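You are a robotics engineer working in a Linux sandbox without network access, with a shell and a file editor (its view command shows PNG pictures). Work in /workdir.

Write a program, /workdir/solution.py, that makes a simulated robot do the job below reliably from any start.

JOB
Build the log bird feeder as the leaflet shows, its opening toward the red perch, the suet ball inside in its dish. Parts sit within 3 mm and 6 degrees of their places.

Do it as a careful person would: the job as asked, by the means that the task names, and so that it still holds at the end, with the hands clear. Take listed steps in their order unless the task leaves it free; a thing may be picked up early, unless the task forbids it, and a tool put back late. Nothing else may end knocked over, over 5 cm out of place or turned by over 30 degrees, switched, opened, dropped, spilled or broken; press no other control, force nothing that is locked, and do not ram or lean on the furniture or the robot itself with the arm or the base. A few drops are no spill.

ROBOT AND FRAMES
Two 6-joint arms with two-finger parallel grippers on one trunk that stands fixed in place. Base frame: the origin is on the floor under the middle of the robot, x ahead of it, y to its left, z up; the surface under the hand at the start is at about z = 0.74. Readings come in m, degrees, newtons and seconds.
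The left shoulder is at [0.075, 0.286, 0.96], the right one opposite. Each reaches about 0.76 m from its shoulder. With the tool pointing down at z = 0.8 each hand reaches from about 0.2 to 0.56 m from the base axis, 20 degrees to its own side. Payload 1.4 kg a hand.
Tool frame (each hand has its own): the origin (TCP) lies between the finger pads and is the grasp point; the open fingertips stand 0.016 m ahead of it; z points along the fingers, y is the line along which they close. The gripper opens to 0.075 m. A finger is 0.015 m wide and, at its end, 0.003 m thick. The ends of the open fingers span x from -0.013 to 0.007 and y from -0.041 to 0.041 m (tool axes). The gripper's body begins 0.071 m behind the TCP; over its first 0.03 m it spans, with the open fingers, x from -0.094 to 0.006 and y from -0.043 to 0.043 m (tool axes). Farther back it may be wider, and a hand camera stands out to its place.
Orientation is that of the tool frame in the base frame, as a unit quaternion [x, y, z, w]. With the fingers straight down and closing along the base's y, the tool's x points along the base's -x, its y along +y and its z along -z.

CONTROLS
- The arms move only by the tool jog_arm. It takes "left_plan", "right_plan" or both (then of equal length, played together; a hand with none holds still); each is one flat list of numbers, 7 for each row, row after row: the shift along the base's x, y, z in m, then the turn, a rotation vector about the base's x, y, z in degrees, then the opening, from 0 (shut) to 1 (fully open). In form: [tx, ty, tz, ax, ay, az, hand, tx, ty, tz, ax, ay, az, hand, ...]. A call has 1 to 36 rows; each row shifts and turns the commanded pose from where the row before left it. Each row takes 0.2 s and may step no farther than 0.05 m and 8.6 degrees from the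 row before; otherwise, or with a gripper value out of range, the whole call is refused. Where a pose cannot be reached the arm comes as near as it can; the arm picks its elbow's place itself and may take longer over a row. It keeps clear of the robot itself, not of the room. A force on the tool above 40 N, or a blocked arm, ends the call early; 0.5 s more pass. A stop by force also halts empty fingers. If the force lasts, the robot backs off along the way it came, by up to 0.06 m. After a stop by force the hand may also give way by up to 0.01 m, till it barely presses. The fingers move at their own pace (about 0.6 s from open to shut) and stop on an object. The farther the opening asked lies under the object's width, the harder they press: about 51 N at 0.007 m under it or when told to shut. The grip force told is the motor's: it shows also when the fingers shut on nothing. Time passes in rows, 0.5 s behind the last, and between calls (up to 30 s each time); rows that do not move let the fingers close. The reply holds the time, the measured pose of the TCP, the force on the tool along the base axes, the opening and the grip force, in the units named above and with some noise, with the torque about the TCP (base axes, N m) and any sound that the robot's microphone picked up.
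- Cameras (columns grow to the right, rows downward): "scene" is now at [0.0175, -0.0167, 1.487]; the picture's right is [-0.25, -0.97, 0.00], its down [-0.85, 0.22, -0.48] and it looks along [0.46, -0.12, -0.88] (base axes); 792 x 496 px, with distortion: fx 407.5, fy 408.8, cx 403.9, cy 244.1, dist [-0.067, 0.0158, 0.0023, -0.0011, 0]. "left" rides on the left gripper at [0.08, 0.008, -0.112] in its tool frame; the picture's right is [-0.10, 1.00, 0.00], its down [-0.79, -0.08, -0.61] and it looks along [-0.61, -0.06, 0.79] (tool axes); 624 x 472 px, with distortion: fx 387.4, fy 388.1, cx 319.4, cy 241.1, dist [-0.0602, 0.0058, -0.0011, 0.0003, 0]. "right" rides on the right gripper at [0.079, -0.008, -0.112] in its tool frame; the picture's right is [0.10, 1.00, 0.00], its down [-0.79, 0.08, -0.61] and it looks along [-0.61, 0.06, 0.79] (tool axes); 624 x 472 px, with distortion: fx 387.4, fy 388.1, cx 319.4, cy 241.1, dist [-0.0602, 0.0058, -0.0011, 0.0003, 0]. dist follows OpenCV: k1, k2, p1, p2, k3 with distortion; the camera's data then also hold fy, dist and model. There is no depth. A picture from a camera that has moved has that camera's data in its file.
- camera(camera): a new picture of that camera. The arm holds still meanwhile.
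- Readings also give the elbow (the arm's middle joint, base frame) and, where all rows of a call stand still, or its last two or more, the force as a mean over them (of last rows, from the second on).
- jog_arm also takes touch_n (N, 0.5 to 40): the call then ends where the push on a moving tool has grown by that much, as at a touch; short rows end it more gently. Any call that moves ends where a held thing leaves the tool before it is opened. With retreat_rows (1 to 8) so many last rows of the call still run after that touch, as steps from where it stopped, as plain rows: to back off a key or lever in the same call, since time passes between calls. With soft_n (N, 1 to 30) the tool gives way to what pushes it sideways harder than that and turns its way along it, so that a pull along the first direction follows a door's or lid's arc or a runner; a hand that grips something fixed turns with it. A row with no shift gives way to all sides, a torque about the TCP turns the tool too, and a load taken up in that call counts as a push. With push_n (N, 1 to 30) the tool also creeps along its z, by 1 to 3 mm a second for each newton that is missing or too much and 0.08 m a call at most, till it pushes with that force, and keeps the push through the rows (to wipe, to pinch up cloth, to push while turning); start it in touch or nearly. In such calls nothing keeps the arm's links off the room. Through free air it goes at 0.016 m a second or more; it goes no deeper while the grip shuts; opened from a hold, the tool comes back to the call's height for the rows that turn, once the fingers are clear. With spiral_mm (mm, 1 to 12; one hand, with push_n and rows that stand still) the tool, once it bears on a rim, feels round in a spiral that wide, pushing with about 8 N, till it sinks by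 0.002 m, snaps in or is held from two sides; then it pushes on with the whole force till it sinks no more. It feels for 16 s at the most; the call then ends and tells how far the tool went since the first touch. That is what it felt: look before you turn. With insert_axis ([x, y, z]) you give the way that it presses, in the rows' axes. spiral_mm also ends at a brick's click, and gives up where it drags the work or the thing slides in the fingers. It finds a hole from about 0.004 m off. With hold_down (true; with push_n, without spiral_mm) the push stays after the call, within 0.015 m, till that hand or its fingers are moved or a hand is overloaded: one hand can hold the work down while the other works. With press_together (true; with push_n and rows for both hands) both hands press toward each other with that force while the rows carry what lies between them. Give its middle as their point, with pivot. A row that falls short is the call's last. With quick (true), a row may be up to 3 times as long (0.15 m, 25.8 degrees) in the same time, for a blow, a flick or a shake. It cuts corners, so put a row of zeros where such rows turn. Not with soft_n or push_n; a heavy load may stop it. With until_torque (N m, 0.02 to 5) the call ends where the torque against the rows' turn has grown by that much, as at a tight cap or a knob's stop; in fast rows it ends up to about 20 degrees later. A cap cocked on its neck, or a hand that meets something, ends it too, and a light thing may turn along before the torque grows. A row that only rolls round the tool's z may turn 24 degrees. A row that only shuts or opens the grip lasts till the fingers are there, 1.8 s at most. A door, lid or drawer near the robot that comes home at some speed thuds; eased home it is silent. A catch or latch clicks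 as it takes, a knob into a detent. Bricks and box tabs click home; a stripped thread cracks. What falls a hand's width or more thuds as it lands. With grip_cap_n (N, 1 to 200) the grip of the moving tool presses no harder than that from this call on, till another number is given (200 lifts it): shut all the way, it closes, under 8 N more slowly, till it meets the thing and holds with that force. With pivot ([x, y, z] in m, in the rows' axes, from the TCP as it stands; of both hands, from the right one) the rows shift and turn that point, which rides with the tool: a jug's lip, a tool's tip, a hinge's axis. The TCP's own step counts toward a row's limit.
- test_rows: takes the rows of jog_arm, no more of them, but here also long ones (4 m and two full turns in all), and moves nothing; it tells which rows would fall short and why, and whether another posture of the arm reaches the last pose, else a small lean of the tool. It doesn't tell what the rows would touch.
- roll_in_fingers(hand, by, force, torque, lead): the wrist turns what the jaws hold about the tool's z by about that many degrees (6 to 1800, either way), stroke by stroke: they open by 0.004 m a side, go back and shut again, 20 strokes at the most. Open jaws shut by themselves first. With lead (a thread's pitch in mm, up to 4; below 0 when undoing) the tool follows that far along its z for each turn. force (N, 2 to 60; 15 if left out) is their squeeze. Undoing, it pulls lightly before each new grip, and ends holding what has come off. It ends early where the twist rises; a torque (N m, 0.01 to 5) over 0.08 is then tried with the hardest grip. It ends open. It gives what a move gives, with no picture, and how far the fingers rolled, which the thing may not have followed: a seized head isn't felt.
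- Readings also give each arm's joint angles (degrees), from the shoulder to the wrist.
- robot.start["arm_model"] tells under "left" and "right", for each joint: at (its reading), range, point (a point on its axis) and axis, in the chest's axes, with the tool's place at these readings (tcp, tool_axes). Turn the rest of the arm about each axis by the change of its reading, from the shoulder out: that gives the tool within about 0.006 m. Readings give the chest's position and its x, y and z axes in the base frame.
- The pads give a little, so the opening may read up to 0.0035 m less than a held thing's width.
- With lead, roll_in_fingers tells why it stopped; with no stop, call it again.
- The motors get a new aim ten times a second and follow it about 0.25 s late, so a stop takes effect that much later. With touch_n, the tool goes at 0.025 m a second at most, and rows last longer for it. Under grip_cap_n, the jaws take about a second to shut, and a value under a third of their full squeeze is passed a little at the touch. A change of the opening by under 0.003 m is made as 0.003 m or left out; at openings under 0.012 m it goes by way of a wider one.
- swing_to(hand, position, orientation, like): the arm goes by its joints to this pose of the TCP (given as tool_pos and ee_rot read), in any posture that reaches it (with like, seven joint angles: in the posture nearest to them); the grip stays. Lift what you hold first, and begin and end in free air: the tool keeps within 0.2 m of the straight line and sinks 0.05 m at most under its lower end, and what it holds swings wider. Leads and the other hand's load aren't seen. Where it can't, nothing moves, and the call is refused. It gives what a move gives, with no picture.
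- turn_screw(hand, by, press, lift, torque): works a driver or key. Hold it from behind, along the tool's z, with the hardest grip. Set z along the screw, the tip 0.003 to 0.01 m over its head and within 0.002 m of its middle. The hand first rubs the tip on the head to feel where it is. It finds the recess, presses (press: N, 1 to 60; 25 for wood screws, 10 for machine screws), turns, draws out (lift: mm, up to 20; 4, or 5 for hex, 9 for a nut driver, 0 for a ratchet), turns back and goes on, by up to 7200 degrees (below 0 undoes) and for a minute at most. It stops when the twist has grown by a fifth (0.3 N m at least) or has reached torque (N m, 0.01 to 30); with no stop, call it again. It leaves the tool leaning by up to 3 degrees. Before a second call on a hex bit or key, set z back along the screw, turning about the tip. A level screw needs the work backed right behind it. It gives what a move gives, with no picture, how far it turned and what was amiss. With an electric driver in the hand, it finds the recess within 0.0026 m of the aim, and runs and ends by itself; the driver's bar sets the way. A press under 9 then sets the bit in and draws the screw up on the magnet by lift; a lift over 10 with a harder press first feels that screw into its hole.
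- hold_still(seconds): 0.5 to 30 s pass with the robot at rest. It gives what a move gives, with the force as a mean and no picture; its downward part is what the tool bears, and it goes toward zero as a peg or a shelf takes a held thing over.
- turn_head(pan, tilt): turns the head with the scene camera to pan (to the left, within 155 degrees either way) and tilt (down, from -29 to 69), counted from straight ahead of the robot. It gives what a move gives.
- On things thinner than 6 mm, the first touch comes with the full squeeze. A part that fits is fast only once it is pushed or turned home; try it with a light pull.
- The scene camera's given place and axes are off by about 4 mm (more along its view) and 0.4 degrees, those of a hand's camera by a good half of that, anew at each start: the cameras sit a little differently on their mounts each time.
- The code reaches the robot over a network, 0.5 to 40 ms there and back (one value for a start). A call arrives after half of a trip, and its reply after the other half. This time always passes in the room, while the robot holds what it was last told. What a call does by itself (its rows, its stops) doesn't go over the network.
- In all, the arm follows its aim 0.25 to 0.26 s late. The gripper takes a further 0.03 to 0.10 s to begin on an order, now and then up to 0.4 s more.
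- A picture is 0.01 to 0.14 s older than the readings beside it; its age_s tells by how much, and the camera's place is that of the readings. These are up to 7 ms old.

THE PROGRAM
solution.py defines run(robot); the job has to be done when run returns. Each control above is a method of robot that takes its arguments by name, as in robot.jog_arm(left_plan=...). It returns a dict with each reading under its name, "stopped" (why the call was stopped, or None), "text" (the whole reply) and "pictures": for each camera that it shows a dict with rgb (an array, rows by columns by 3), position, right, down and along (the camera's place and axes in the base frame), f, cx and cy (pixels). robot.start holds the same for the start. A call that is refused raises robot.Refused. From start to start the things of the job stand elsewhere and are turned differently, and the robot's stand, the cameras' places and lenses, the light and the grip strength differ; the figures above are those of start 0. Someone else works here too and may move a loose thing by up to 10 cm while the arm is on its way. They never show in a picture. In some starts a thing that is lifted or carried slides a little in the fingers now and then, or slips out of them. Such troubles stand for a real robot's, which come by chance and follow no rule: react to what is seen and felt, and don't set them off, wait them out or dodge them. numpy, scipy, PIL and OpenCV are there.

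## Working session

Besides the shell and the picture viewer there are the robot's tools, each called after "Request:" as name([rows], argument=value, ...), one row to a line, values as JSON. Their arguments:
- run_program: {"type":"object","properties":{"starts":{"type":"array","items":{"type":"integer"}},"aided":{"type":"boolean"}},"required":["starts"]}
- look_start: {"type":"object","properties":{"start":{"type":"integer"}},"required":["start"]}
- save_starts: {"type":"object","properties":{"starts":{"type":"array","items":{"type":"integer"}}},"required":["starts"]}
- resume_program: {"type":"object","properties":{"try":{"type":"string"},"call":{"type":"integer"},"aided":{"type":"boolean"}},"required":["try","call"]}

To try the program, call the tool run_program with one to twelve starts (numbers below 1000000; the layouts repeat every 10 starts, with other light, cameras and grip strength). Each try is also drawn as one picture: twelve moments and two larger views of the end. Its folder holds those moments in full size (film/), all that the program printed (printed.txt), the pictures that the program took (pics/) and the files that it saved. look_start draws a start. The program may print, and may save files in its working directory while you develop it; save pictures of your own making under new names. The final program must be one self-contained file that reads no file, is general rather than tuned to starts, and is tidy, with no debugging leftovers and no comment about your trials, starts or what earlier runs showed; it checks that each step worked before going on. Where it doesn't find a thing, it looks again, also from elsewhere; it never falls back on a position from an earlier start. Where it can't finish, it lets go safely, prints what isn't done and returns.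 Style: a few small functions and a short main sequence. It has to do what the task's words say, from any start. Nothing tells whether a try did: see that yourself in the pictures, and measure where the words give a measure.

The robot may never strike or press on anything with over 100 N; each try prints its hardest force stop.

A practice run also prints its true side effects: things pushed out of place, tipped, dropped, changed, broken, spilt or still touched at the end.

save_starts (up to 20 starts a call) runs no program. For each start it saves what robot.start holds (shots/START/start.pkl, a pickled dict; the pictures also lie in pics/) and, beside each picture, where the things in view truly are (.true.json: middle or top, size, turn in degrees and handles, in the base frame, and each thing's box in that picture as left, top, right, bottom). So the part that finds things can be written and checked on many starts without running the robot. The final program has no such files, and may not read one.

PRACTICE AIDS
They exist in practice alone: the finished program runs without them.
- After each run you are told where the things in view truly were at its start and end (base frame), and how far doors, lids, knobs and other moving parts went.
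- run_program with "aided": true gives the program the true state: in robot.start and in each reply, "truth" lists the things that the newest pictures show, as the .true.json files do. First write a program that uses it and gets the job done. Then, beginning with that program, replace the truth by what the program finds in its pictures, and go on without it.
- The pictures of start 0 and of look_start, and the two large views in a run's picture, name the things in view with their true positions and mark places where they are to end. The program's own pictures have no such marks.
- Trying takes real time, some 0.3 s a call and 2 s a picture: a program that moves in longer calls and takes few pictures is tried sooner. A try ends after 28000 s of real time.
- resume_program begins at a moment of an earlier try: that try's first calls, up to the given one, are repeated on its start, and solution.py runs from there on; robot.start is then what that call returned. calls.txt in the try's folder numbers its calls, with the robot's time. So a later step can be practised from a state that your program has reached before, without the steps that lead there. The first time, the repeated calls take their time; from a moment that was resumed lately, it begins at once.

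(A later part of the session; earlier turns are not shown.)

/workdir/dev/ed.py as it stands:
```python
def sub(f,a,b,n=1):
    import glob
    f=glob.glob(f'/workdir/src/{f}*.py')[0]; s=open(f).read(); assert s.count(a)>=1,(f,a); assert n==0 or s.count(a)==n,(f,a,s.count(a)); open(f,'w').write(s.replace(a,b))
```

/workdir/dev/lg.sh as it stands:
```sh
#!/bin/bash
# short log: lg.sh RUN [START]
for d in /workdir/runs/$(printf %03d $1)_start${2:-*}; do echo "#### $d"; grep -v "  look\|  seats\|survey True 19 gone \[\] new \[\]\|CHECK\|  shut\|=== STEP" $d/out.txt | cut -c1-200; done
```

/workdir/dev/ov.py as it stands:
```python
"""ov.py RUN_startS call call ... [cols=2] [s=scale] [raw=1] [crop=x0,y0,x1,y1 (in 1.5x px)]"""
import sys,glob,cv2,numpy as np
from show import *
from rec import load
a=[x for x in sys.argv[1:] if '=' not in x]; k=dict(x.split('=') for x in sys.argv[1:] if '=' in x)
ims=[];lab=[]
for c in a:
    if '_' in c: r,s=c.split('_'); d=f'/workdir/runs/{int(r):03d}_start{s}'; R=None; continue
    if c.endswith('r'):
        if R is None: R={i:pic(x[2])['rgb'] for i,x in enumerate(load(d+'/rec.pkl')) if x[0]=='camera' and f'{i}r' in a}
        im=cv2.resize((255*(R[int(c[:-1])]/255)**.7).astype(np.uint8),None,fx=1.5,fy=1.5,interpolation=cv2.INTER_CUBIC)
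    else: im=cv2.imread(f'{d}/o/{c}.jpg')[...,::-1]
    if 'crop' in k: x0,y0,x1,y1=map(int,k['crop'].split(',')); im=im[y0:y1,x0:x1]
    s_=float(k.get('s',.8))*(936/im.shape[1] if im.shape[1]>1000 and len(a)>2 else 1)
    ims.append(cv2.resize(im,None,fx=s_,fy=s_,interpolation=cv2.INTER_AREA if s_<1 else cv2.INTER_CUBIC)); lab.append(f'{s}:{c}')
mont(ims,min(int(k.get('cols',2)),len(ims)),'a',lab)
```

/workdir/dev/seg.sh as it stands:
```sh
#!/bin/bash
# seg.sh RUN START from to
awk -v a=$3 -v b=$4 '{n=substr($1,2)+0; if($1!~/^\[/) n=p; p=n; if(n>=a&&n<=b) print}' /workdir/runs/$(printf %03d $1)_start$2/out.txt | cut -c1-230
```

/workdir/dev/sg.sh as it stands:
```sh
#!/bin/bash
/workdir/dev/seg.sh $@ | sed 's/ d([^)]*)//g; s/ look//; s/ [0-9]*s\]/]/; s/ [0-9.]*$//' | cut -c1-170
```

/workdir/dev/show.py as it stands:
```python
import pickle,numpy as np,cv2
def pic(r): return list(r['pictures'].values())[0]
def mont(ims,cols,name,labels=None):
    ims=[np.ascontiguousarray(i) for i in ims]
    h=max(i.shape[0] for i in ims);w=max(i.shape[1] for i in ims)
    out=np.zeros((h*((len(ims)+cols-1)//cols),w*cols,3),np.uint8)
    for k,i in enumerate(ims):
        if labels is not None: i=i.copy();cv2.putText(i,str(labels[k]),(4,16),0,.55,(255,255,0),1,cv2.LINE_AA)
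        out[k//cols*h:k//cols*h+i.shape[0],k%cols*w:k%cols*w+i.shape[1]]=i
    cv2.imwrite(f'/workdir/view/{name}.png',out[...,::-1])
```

Request:
run_program(starts=[1009,1000,1001,1002,1003,1004,1005,1006,1007,1008,1019,1015])

```text
start 1009: the program ran to its end; ended at 1237 s after 627 calls; force stops 0; side effects: none; picture: runs/024_start1009/film.png
truly, at the start (base frame, m): pale cross log middle [0.43, 0.004, 0.756], turned 1.0 degrees; pale cross log middle [0.351, -0.097, 0.756], turned -66.0 degrees; pale cross log middle [0.445, 0.11, 0.756], turned -3.0 degrees; pale cross log middle [0.404, 0.165, 0.756], turned -9.0 degrees; long log middle [0.438, -0.307, 0.756], turned -2.0 degrees; long log middle [0.41, -0.523, 0.756], turned -126.0 degrees; long log middle [0.542, -0.398, 0.756], turned -10.0 degrees; corner stub middle [0.559, -0.503, 0.756], turned -176.0 degrees; corner stub middle [0.658, -0.264, 0.756], turned 57.0 degrees; pale gable middle [0.471, 0.045, 0.764], turned 177.0 degrees; pale gable middle [0.632, 0.151, 0.764], turned 2.0 degrees; dark ridge beam middle [0.519, -0.346, 0.762], turned -2.0 degrees; shingle roof panel middle [0.496, 0.32, 0.75], turned -39.0 degrees; shingle roof panel middle [0.735, -0.604, 0.75], turned -144.0 degrees; red bell turret middle [0.635, -0.115, 0.773], turned -99.0 degrees; green feed dish middle [0.658, 0.013, 0.75], turned -102.0 degrees
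truly, at the end (base frame, m): pale cross log middle [0.507, -0.215, 0.825], turned 0.0 degrees; pale cross log middle [0.506, -0.215, 0.789], turned -180.0 degrees; pale cross log middle [0.506, -0.085, 0.825], turned 0.0 degrees; pale cross log middle [0.505, -0.085, 0.789], turned 0.0 degrees; long log middle [0.551, -0.15, 0.843], turned -90.0 degrees; long log middle [0.551, -0.15, 0.807], turned -90.0 degrees; long log middle [0.461, -0.15, 0.843], turned 90.0 degrees; corner stub middle [0.46, -0.085, 0.807], turned -90.0 degrees; corner stub middle [0.461, -0.215, 0.807], turned 90.0 degrees; pale gable middle [0.507, -0.085, 0.869], turned -180.0 degrees; pale gable middle [0.507, -0.215, 0.869], turned -180.0 degrees; dark ridge beam middle [0.506, -0.15, 0.9], turned -90.0 degrees; shingle roof panel middle [0.562, -0.149, 0.882], turned 90.0 degrees; shingle roof panel middle [0.452, -0.15, 0.882], turned -90.0 degrees; red bell turret middle [0.506, -0.15, 0.941], turned -90.0 degrees
Trouble: the dish is not where it was

start 1000: the program ran to its end; ended at 1249 s after 628 calls; force stops 0; side effects: none; picture: runs/024_start1000/film.png
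truly, at the start (base frame, m): pale cross log middle [0.647, -0.247, 0.756], turned -61.0 degrees; pale cross log middle [0.335, -0.08, 0.756], turned 2.0 degrees; pale cross log middle [0.389, 0.029, 0.756], turned -17.0 degrees; pale cross log middle [0.503, 0.221, 0.756], turned 2.0 degrees; long log middle [0.504, -0.393, 0.756], turned 11.0 degrees; long log middle [0.246, -0.298, 0.756], turned -100.0 degrees; long log middle [0.384, -0.454, 0.756], turned -6.0 degrees; corner stub middle [0.496, -0.58, 0.756], turned 37.0 degrees; corner stub middle [0.41, -0.555, 0.756], turned 118.0 degrees; pale gable middle [0.571, 0.071, 0.764], turned -81.0 degrees; pale gable middle [0.675, 0.045, 0.764], turned -91.0 degrees; dark ridge beam middle [0.525, -0.502, 0.762], turned 0.0 degrees; shingle roof panel middle [0.352, 0.196, 0.75], turned -78.0 degrees; shingle roof panel middle [0.554, -0.671, 0.75], turned -178.0 degrees; red bell turret middle [0.724, -0.537, 0.773], turned 122.0 degrees; green feed dish middle [0.65, -0.097, 0.75], turned -168.0 degrees
truly, at the end (base frame, m): pale cross log middle [0.506, -0.136, 0.825], turned 0.0 degrees; pale cross log middle [0.505, -0.135, 0.789], turned 0.0 degrees; pale cross log middle [0.506, -0.266, 0.825], turned -1.0 degrees; pale cross log middle [0.505, -0.266, 0.789], turned 180.0 degrees; long log middle [0.55, -0.2, 0.807], turned 90.0 degrees; long log middle [0.461, -0.201, 0.843], turned 90.0 degrees; long log middle [0.552, -0.202, 0.843], turned 90.0 degrees; corner stub middle [0.461, -0.135, 0.807], turned -90.0 degrees; pale gable middle [0.507, -0.136, 0.869], turned 0.0 degrees; pale gable middle [0.507, -0.266, 0.869], turned 0.0 degrees; dark ridge beam middle [0.507, -0.202, 0.9],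 turned 90.0 degrees; shingle roof panel middle [0.561, -0.202, 0.882], turned 90.0 degrees; shingle roof panel middle [0.452, -0.2, 0.882], turned -90.0 degrees; red bell turret middle [0.507, -0.202, 0.941], turned 179.0 degrees
Trouble: the gable has slipped out of the fingers

start 1001: the program ran to its end; ended at 288 s after 169 calls; force stops 0; side effects: none; picture: runs/024_start1001/film.png
truly, at the start (base frame, m): pale cross log middle [0.47, -0.042, 0.756], turned -6.0 degrees; pale cross log middle [0.467, 0.004, 0.756], turned 0.0 degrees; pale cross log middle [0.341, 0.066, 0.756], turned -17.0 degrees; pale cross log middle [0.494, 0.082, 0.756], turned -32.0 degrees; long log middle [0.486, -0.356, 0.756], turned 1.0 degrees; long log middle [0.497, -0.395, 0.756], turned 2.0 degrees; long log middle [0.439, -0.437, 0.756], turned 179.0 degrees; corner stub middle [0.399, -0.546, 0.756], turned -52.0 degrees; corner stub middle [0.662, -0.576, 0.756], turned 163.0 degrees; pale gable middle [0.616, 0.089, 0.764], turned -93.0 degrees; pale gable middle [0.752, 0.127, 0.764], turned -6.0 degrees; dark ridge beam middle [0.453, -0.48, 0.762], turned 3.0 degrees; shingle roof panel middle [0.548, 0.268, 0.75], turned 153.0 degrees; shingle roof panel middle [0.572, -0.682, 0.75], turned -165.0 degrees; red bell turret middle [0.649, -0.329, 0.773], turned -79.0 degrees; green feed dish middle [0.655, -0.034, 0.75], turned -78.0 degrees
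truly, at the end (base frame, m): pale cross log middle [0.47, -0.042, 0.756], turned -6.0 degrees; pale cross log middle [0.467, 0.004, 0.756], turned 0.0 degrees; pale cross log middle [0.297, -0.365, 0.756], turned 54.0 degrees; pale cross log middle [0.494, 0.082, 0.756], turned -32.0 degrees; long log middle [0.486, -0.356, 0.756], turned 1.0 degrees; long log middle [0.497, -0.395, 0.756], turned 2.0 degrees; long log middle [0.439, -0.437, 0.756], turned 179.0 degrees; corner stub middle [0.399, -0.546, 0.756], turned -52.0 degrees; corner stub middle [0.662, -0.576, 0.756], turned 163.0 degrees; pale gable middle [0.616, 0.089, 0.764], turned -93.0 degrees; pale gable middle [0.752, 0.127, 0.764], turned -6.0 degrees; dark ridge beam middle [0.453, -0.48, 0.762], turned 3.0 degrees; shingle roof panel middle [0.548, 0.268, 0.75], turned 153.0 degrees; shingle roof panel middle [0.572, -0.682, 0.75], turned -165.0 degrees; red bell turret middle [0.649, -0.329, 0.773], turned -79.0 degrees; green feed dish middle [0.505, -0.202, 0.772], turned -101.0 degrees
Trouble: the cross does not go into its seat
CRASH  self.bodies])[self.owner]
        ~~~~~~~~~~~~~~~~~~~~~~~~~~~~~~~~~~~~~~~~^^^^^^^^^^^^
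IndexError: index 18 is out of bounds for axis 0 with size 18

start 1002: the program ran to its end; ended at 1157 s after 640 calls; force stops 0; side effects: none; picture: runs/024_start1002/film.png
truly, at the start (base frame, m): pale cross log middle [0.362, -0.058, 0.756], turned -109.0 degrees; pale cross log middle [0.453, 0.165, 0.756], turned 8.0 degrees; pale cross log middle [0.402, 0.546, 0.756], turned -14.0 degrees; pale cross log middle [0.267, 0.232, 0.756], turned 133.0 degrees; long log middle [0.537, -0.148, 0.756], turned 1.0 degrees; long log middle [0.525, -0.186, 0.756], turned -2.0 degrees; long log middle [0.466, -0.54, 0.756], turned -171.0 degrees; corner stub middle [0.246, -0.252, 0.756], turned 153.0 degrees; corner stub middle [0.263, -0.1, 0.756], turned 90.0 degrees; pale gable middle [0.589, 0.303, 0.764], turned -96.0 degrees; pale gable middle [0.501, 0.307, 0.764], turned 124.0 degrees; dark ridge beam middle [0.543, -0.247, 0.762], turned 6.0 degrees; shingle roof panel middle [0.513, 0.434, 0.75], turned 0.0 degrees; shingle roof panel middle [0.464, -0.428, 0.75], turned -173.0 degrees; red bell turret middle [0.708, -0.268, 0.773], turned -37.0 degrees; green feed dish middle [0.622, 0.167, 0.75], turned 100.0 degrees
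truly, at the end (base frame, m): pale cross log middle [0.506, -0.065, 0.789], turned 179.0 degrees; pale cross log middle [0.506, 0.065, 0.789], turned 0.0 degrees; pale cross log middle [0.507, 0.066, 0.825], turned -1.0 degrees; pale cross log middle [0.505, -0.064, 0.825], turned -1.0 degrees; long log middle [0.461, 0.002, 0.843], turned 89.0 degrees; long log middle [0.551, -0.001, 0.843], turned 89.0 degrees; long log middle [0.551, 0.0, 0.807], turned -91.0 degrees; corner stub middle [0.461, -0.064, 0.807], turned 89.0 degrees; corner stub middle [0.461, 0.066, 0.807], turned 88.0 degrees; pale gable middle [0.505, -0.064, 0.869], turned 179.0 degrees; pale gable middle [0.507, 0.066, 0.869], turned 179.0 degrees; dark ridge beam middle [0.505, 0.0, 0.9], turned 89.0 degrees; shingle roof panel middle [0.561, 0.0, 0.882], turned 89.0 degrees; shingle roof panel middle [0.451, 0.001, 0.882], turned -91.0 degrees; red bell turret middle [0.505, 0.0, 0.941], turned 90.0 degrees
Trouble: the long has slipped out of the fingers

start 1003: the program ran to its end; ended at 1278 s after 640 calls; force stops 0; side effects: none; picture: runs/024_start1003/film.png
truly, at the start (base frame, m): pale cross log middle [0.315, -0.173, 0.756], turned -144.0 degrees; pale cross log middle [0.503, -0.04, 0.756], turned -6.0 degrees; pale cross log middle [0.45, 0.055, 0.756], turned -14.0 degrees; pale cross log middle [0.465, 0.105, 0.756], turned 0.0 degrees; long log middle [0.317, -0.46, 0.756], turned 6.0 degrees; long log middle [0.514, -0.382, 0.756], turned 12.0 degrees; long log middle [0.691, -0.562, 0.756], turned 108.0 degrees; corner stub middle [0.404, -0.54, 0.756], turned -8.0 degrees; corner stub middle [0.541, -0.607, 0.756], turned -142.0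 degrees; pale gable middle [0.601, 0.304, 0.764], turned 0.0 degrees; pale gable middle [0.637, 0.043, 0.764], turned 153.0 degrees; dark ridge beam middle [0.515, -0.5, 0.762], turned 0.0 degrees; shingle roof panel middle [0.502, 0.2, 0.75], turned 11.0 degrees; shingle roof panel middle [0.382, -0.668, 0.75], turned 149.0 degrees; red bell turret middle [0.309, -0.336, 0.773], turned 141.0 degrees; green feed dish middle [0.642, -0.221, 0.75], turned 154.0 degrees
truly, at the end (base frame, m): pale cross log middle [0.506, -0.135, 0.825], turned -180.0 degrees; pale cross log middle [0.506, -0.264, 0.825], turned 0.0 degrees; pale cross log middle [0.506, -0.265, 0.789], turned 0.0 degrees; pale cross log middle [0.505, -0.136, 0.789], turned 0.0 degrees; long log middle [0.551, -0.199, 0.843], turned -90.0 degrees; long log middle [0.551, -0.2, 0.807], turned -90.0 degrees; long log middle [0.461, -0.2, 0.843], turned 90.0 degrees; corner stub middle [0.46, -0.135, 0.807], turned 90.0 degrees; corner stub middle [0.461, -0.264, 0.807], turned -88.0 degrees; pale gable middle [0.507, -0.135, 0.869], turned -1.0 degrees; pale gable middle [0.506, -0.265, 0.869], turned -1.0 degrees; dark ridge beam middle [0.506, -0.2, 0.9], turned -90.0 degrees; shingle roof panel middle [0.561, -0.201, 0.882], turned 90.0 degrees; shingle roof panel middle [0.451, -0.199, 0.882], turned -90.0 degrees; red bell turret middle [0.506, -0.199, 0.941], turned 180.0 degrees
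Trouble: the left arm cannot get there
Trouble: the cross is not where it was
Trouble: the left arm cannot get there
Trouble: the left arm cannot get there

start 1004: the program ran to its end; ended at 1317 s after 674 calls; force stops 0; side effects: none; picture: runs/024_start1004/film.png
truly, at the start (base frame, m): pale cross log middle [0.436, -0.011, 0.756], turned 26.0 degrees; pale cross log middle [0.405, 0.115, 0.756], turned 4.0 degrees; pale cross log middle [0.44, 0.064, 0.756], turned 1.0 degrees; pale cross log middle [0.707, 0.138, 0.756], turned -6.0 degrees; long log middle [0.521, -0.351, 0.756], turned 11.0 degrees; long log middle [0.5, -0.407, 0.756], turned 0.0 degrees; long log middle [0.476, -0.452, 0.756], turned -6.0 degrees; corner stub middle [0.46, -0.518, 0.756], turned 97.0 degrees; corner stub middle [0.54, -0.559, 0.756], turned 167.0 degrees; pale gable middle [0.598, -0.001, 0.764], turned -115.0 degrees; pale gable middle [0.549, 0.328, 0.764], turned 21.0 degrees; dark ridge beam middle [0.718, -0.449, 0.762], turned 6.0 degrees; shingle roof panel middle [0.52, 0.235, 0.75], turned 0.0 degrees; shingle roof panel middle [0.606, -0.66, 0.75], turned -170.0 degrees; red bell turret middle [0.632, -0.171, 0.773], turned -116.0 degrees; green feed dish middle [0.368, -0.139, 0.75], turned 14.0 degrees
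truly, at the end (base frame, m): pale cross log middle [0.506, -0.135, 0.789], turned 0.0 degrees; pale cross log middle [0.505, -0.135, 0.825], turned 0.0 degrees; pale cross log middle [0.505, -0.265, 0.789], turned 0.0 degrees; pale cross log middle [0.505, -0.265, 0.825], turned -180.0 degrees; long log middle [0.46, -0.2, 0.843], turned 90.0 degrees; long log middle [0.551, -0.2, 0.843], turned 90.0 degrees; long log middle [0.551, -0.199, 0.807], turned -90.0 degrees; corner stub middle [0.46, -0.136, 0.807], turned 90.0 degrees; pale gable middle [0.505, -0.135, 0.869], turned -180.0 degrees; pale gable middle [0.506, -0.265, 0.869], turned -180.0 degrees; dark ridge beam middle [0.506, -0.2, 0.9], turned -90.0 degrees; shingle roof panel middle [0.561, -0.201, 0.882], turned 90.0 degrees; shingle roof panel middle [0.451, -0.199, 0.882], turned -90.0 degrees; red bell turret middle [0.507, -0.2, 0.941], turned -180.0 degrees
Trouble: the dish has slipped out of the fingers
Trouble: the ridge has slipped out of the fingers

start 1005: the program ran to its end; ended at 1146 s after 570 calls; force stops 0; side effects: none; picture: runs/024_start1005/film.png
truly, at the start (base frame, m): pale cross log middle [0.477, -0.091, 0.756], turned 7.0 degrees; pale cross log middle [0.429, -0.012, 0.756], turned -2.0 degrees; pale cross log middle [0.487, 0.107, 0.756], turned -178.0 degrees; pale cross log middle [0.445, 0.052, 0.756], turned 11.0 degrees; long log middle [0.463, -0.396, 0.756], turned -2.0 degrees; long log middle [0.506, -0.44, 0.756], turned -2.0 degrees; long log middle [0.541, -0.49, 0.756], turned 0.0 degrees; corner stub middle [0.664, -0.687, 0.756], turned 47.0 degrees; corner stub middle [0.657, -0.329, 0.756], turned 44.0 degrees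; pale gable middle [0.577, -0.004, 0.764], turned -92.0 degrees; pale gable middle [0.676, -0.037, 0.764], turned 85.0 degrees; dark ridge beam middle [0.474, -0.549, 0.762], turned 2.0 degrees; shingle roof panel middle [0.535, 0.231, 0.75], turned -20.0 degrees; shingle roof panel middle [0.421, -0.706, 0.75], turned -51.0 degrees; red bell turret middle [0.608, -0.618, 0.773], turned -34.0 degrees; green feed dish middle [0.351, -0.21, 0.75], turned 88.0 degrees
truly, at the end (base frame, m): pale cross log middle [0.505, -0.186, 0.825], turned 0.0 degrees; pale cross log middle [0.506, -0.316, 0.789], turned 0.0 degrees; pale cross log middle [0.505, -0.316, 0.825], turned -180.0 degrees; pale cross log middle [0.505, -0.186, 0.789], turned 0.0 degrees; long log middle [0.551, -0.251, 0.807], turned 90.0 degrees; long log middle [0.551, -0.251, 0.843], turned 90.0 degrees; long log middle [0.461, -0.25, 0.843], turned 90.0 degrees; corner stub middle [0.46, -0.186, 0.807], turned 90.0 degrees; pale gable middle [0.506, -0.185, 0.869], turned 0.0 degrees; pale gable middle [0.505, -0.315, 0.869], turned 0.0 degrees; dark ridge beam middle [0.505, -0.25, 0.9], turned -90.0 degrees; shingle roof panel middle [0.56, -0.251, 0.882], turned 90.0 degrees; shingle roof panel middle [0.451, -0.249, 0.882], turned -90.0 degrees; red bell turret middle [0.505, -0.251, 0.941], turned 0.0 degrees

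start 1006: the program ran to its end; ended at 188 s after 98 calls; force stops 0; side effects: none; picture: runs/024_start1006/film.png
truly, at the start (base frame, m): pale cross log middle [0.398, -0.106, 0.756], turned 176.0 degrees; pale cross log middle [0.429, -0.059, 0.756], turned -7.0 degrees; pale cross log middle [0.256, -0.023, 0.756], turned -2.0 degrees; pale cross log middle [0.464, 0.014, 0.756], turned -159.0 degrees; long log middle [0.314, -0.576, 0.756], turned 100.0 degrees; long log middle [0.475, -0.462, 0.756], turned -2.0 degrees; long log middle [0.5, -0.5, 0.756], turned -1.0 degrees; corner stub middle [0.519, -0.579, 0.756], turned 19.0 degrees; corner stub middle [0.652, -0.433, 0.756], turned -58.0 degrees; pale gable middle [0.588, -0.011, 0.764], turned -91.0 degrees; pale gable middle [0.753, 0.006, 0.764], turned 1.0 degrees; dark ridge beam middle [0.522, -0.534, 0.762], turned 0.0 degrees; shingle roof panel middle [0.444, 0.222, 0.75], turned 147.0 degrees; shingle roof panel middle [0.545, -0.694, 0.75], turned -173.0 degrees; red bell turret middle [0.659, -0.495, 0.773], turned 74.0 degrees; green feed dish middle [0.649, -0.145, 0.75], turned -15.0 degrees
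truly, at the end (base frame, m): pale cross log middle [0.309, -0.094, 0.756], turned 175.0 degrees; pale cross log middle [0.429, -0.059, 0.756], turned -7.0 degrees; pale cross log middle [0.256, -0.023, 0.756], turned -2.0 degrees; pale cross log middle [0.464, 0.014, 0.756], turned -159.0 degrees; long log middle [0.314, -0.576, 0.756], turned 100.0 degrees; long log middle [0.475, -0.462, 0.756], turned -2.0 degrees; long log middle [0.5, -0.5, 0.756], turned -1.0 degrees; corner stub middle [0.519, -0.579, 0.756], turned 19.0 degrees; corner stub middle [0.652, -0.433, 0.756], turned -58.0 degrees; pale gable middle [0.588, -0.011, 0.764], turned -91.0 degrees; pale gable middle [0.753, 0.006, 0.764], turned 1.0 degrees; dark ridge beam middle [0.522, -0.534, 0.762], turned 0.0 degrees; shingle roof panel middle [0.444, 0.222, 0.75], turned 147.0 degrees; shingle roof panel middle [0.545, -0.694, 0.75], turned -173.0 degrees; red bell turret middle [0.659, -0.495, 0.773], turned 74.0 degrees; green feed dish middle [0.506, -0.252, 0.772], turned -71.0 degrees
Trouble: the fingers missed the cross
CRASH  self.bodies])[self.owner]
        ~~~~~~~~~~~~~~~~~~~~~~~~~~~~~~~~~~~~~~~~^^^^^^^^^^^^
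IndexError: index 18 is out of bounds for axis 0 with size 18

start 1007: the program ran to its end; ended at 1146 s after 578 calls; force stops 0; side effects: none; picture: runs/024_start1007/film.png
truly, at the start (base frame, m): pale cross log middle [0.464, -0.038, 0.756], turned 176.0 degrees; pale cross log middle [0.453, 0.005, 0.756], turned 4.0 degrees; pale cross log middle [0.376, 0.06, 0.756], turned -10.0 degrees; pale cross log middle [0.521, 0.115, 0.756], turned -2.0 degrees; long log middle [0.509, -0.355, 0.756], turned 178.0 degrees; long log middle [0.298, -0.435, 0.756], turned -108.0 degrees; long log middle [0.442, -0.431, 0.756], turned -24.0 degrees; corner stub middle [0.593, -0.44, 0.756], turned -176.0 degrees; corner stub middle [0.412, -0.584, 0.756], turned -164.0 degrees; pale gable middle [0.773, 0.122, 0.764], turned 121.0 degrees; pale gable middle [0.663, 0.114, 0.764], turned -75.0 degrees; dark ridge beam middle [0.517, -0.509, 0.762], turned 4.0 degrees; shingle roof panel middle [0.481, 0.258, 0.75], turned 22.0 degrees; shingle roof panel middle [0.564, -0.693, 0.75], turned 161.0 degrees; red bell turret middle [0.656, -0.191, 0.773], turned 168.0 degrees; green feed dish middle [0.66, -0.03, 0.75], turned 108.0 degrees
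truly, at the end (base frame, m): pale cross log middle [0.505, -0.135, 0.825], turned -180.0 degrees; pale cross log middle [0.504, -0.136, 0.789], turned 0.0 degrees; pale cross log middle [0.505, -0.266, 0.789], turned 0.0 degrees; pale cross log middle [0.505, -0.265, 0.825], turned 0.0 degrees; long log middle [0.461, -0.201, 0.843], turned -90.0 degrees; long log middle [0.55, -0.2, 0.807], turned -90.0 degrees; long log middle [0.551, -0.201, 0.843], turned -90.0 degrees; corner stub middle [0.459, -0.135, 0.807], turned -90.0 degrees; pale gable middle [0.506, -0.266, 0.869], turned 0.0 degrees; pale gable middle [0.506, -0.136, 0.869], turned 0.0 degrees; dark ridge beam middle [0.506, -0.2, 0.9], turned 90.0 degrees; shingle roof panel middle [0.561, -0.201, 0.882], turned 90.0 degrees; shingle roof panel middle [0.451, -0.201, 0.882], turned -90.0 degrees; red bell turret middle [0.506, -0.2, 0.941], turned 180.0 degrees
Trouble: the fingers missed the gable
Trouble: the roof is not where it was

start 1008: the program ran to its end; ended at 1271 s after 642 calls; force stops 0; side effects: none; picture: runs/024_start1008/film.png
truly, at the start (base frame, m): pale cross log middle [0.393, 0.007, 0.756], turned 0.0 degrees; pale cross log middle [0.465, 0.055, 0.756], turned -2.0 degrees; pale cross log middle [0.454, 0.107, 0.756], turned 6.0 degrees; pale cross log middle [0.408, 0.175, 0.756], turned -9.0 degrees; long log middle [0.655, -0.263, 0.756], turned 79.0 degrees; long log middle [0.465, -0.322, 0.756], turned -14.0 degrees; long log middle [0.53, -0.388, 0.756], turned -6.0 degrees; corner stub middle [0.45, -0.534, 0.756], turned -136.0 degrees; corner stub middle [0.328, -0.336, 0.756], turned 92.0 degrees; pale gable middle [0.594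, 0.14, 0.764], turned -97.0 degrees; pale gable middle [0.739, 0.219, 0.764], turned -91.0 degrees; dark ridge beam middle [0.536, -0.445, 0.762], turned -2.0 degrees; shingle roof panel middle [0.47, 0.321, 0.75], turned 8.0 degrees; shingle roof panel middle [0.66, -0.627, 0.75], turned 171.0 degrees; red bell turret middle [0.527, -0.504, 0.773], turned -43.0 degrees; green feed dish middle [0.609, 0.016, 0.75], turned 72.0 degrees
truly, at the end (base frame, m): pale cross log middle [0.505, -0.216, 0.789], turned 0.0 degrees; pale cross log middle [0.506, -0.085, 0.825], turned 0.0 degrees; pale cross log middle [0.506, -0.215, 0.825], turned 0.0 degrees; pale cross log middle [0.506, -0.085, 0.789], turned 0.0 degrees; long log middle [0.461, -0.151, 0.843], turned -90.0 degrees; long log middle [0.551, -0.151, 0.807], turned 90.0 degrees; long log middle [0.552, -0.15, 0.843], turned 90.0 degrees; corner stub middle [0.46, -0.085, 0.807], turned -90.0 degrees; corner stub middle [0.461, -0.215, 0.807], turned 90.0 degrees; pale gable middle [0.506, -0.085, 0.869], turned 0.0 degrees; pale gable middle [0.507, -0.215, 0.869], turned 0.0 degrees; dark ridge beam middle [0.507, -0.151, 0.9], turned 90.0 degrees; shingle roof panel middle [0.561, -0.151, 0.882], turned 90.0 degrees; shingle roof panel middle [0.452, -0.149, 0.882], turned -90.0 degrees; red bell turret middle [0.506, -0.151, 0.941], turned 1.0 degrees
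Trouble: the cross is not where it was
Trouble: the left arm cannot get there

start 1019: the program ran to its end; ended at 1332 s after 678 calls; force stops 0; side effects: none; picture: runs/024_start1019/film.png
truly, at the start (base frame, m): pale cross log middle [0.43, 0.004, 0.756], turned 1.0 degrees; pale cross log middle [0.351, -0.097, 0.756], turned -66.0 degrees; pale cross log middle [0.445, 0.11, 0.756], turned -3.0 degrees; pale cross log middle [0.404, 0.165, 0.756], turned -9.0 degrees; long log middle [0.438, -0.307, 0.756], turned -2.0 degrees; long log middle [0.41, -0.523, 0.756], turned -126.0 degrees; long log middle [0.542, -0.398, 0.756], turned -10.0 degrees; corner stub middle [0.559, -0.503, 0.756], turned -176.0 degrees; corner stub middle [0.658, -0.264, 0.756], turned 57.0 degrees; pale gable middle [0.471, 0.045, 0.764], turned 177.0 degrees; pale gable middle [0.632, 0.151, 0.764], turned 2.0 degrees; dark ridge beam middle [0.519, -0.346, 0.762], turned -2.0 degrees; shingle roof panel middle [0.496, 0.32, 0.75], turned -39.0 degrees; shingle roof panel middle [0.735, -0.604, 0.75], turned -144.0 degrees; red bell turret middle [0.635, -0.115, 0.773], turned -99.0 degrees; green feed dish middle [0.658, 0.013, 0.75], turned -102.0 degrees
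truly, at the end (base frame, m): pale cross log middle [0.505, -0.216, 0.825], turned 0.0 degrees; pale cross log middle [0.505, -0.086, 0.825], turned 180.0 degrees; pale cross log middle [0.505, -0.216, 0.789], turned 0.0 degrees; pale cross log middle [0.506, -0.085, 0.789], turned 0.0 degrees; long log middle [0.551, -0.152, 0.843], turned -90.0 degrees; long log middle [0.551, -0.151, 0.807], turned -90.0 degrees; long log middle [0.46, -0.152, 0.843], turned 90.0 degrees; corner stub middle [0.461, -0.086, 0.807], turned -90.0 degrees; pale gable middle [0.506, -0.086, 0.869], turned 180.0 degrees; pale gable middle [0.506, -0.217, 0.869], turned 0.0 degrees; dark ridge beam middle [0.506, -0.152, 0.9], turned -90.0 degrees; shingle roof panel middle [0.561, -0.152, 0.882], turned 90.0 degrees; shingle roof panel middle [0.451, -0.151, 0.882], turned -90.0 degrees; red bell turret middle [0.505, -0.152, 0.941], turned -180.0 degrees
Trouble: the right arm stopped in row 6 (right hand): the held thing left the tool; the commanded pose is now the measured one
Trouble: the dish has slipped out of the fingers
Trouble: the ball has slipped out of the fingers
Trouble: the cross is not where it was

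start 1015: the program ran to its end; ended at 1250 s after 618 calls; force stops 0; side effects: none; picture: runs/024_start1015/film.png
truly, at the start (base frame, m): pale cross log middle [0.477, -0.091, 0.756], turned 7.0 degrees; pale cross log middle [0.429, -0.012, 0.756], turned -2.0 degrees; pale cross log middle [0.487, 0.107, 0.756], turned -178.0 degrees; pale cross log middle [0.445, 0.052, 0.756], turned 11.0 degrees; long log middle [0.463, -0.396, 0.756], turned -2.0 degrees; long log middle [0.506, -0.44, 0.756], turned -2.0 degrees; long log middle [0.541, -0.49, 0.756], turned 0.0 degrees; corner stub middle [0.664, -0.687, 0.756], turned 47.0 degrees; corner stub middle [0.657, -0.329, 0.756], turned 44.0 degrees; pale gable middle [0.577, -0.004, 0.764], turned -92.0 degrees; pale gable middle [0.676, -0.037, 0.764], turned 85.0 degrees; dark ridge beam middle [0.474, -0.549, 0.762], turned 2.0 degrees; shingle roof panel middle [0.535, 0.231, 0.75], turned -20.0 degrees; shingle roof panel middle [0.421, -0.706, 0.75], turned -51.0 degrees; red bell turret middle [0.608, -0.618, 0.773], turned -34.0 degrees; green feed dish middle [0.351, -0.21, 0.75], turned 88.0 degrees
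truly, at the end (base frame, m): pale cross log middle [0.505, -0.185, 0.789], turned 0.0 degrees; pale cross log middle [0.506, -0.185, 0.825], turned 0.0 degrees; pale cross log middle [0.505, -0.315, 0.825], turned 180.0 degrees; pale cross log middle [0.505, -0.315, 0.789], turned 0.0 degrees; long log middle [0.55, -0.25, 0.807], turned 90.0 degrees; long log middle [0.46, -0.25, 0.843], turned 90.0 degrees; long log middle [0.55, -0.25, 0.843], turned 90.0 degrees; corner stub middle [0.461, -0.185, 0.807], turned 90.0 degrees; pale gable middle [0.506, -0.185, 0.869], turned 179.0 degrees; pale gable middle [0.506, -0.315, 0.869], turned -1.0 degrees; dark ridge beam middle [0.506, -0.25, 0.9], turned 90.0 degrees; shingle roof panel middle [0.56, -0.251, 0.882], turned 90.0 degrees; shingle roof panel middle [0.451, -0.249, 0.882], turned -90.0 degrees; red bell turret middle [0.506, -0.25, 0.941], turned 0.0 degrees
Trouble: the stub does not sit right
```

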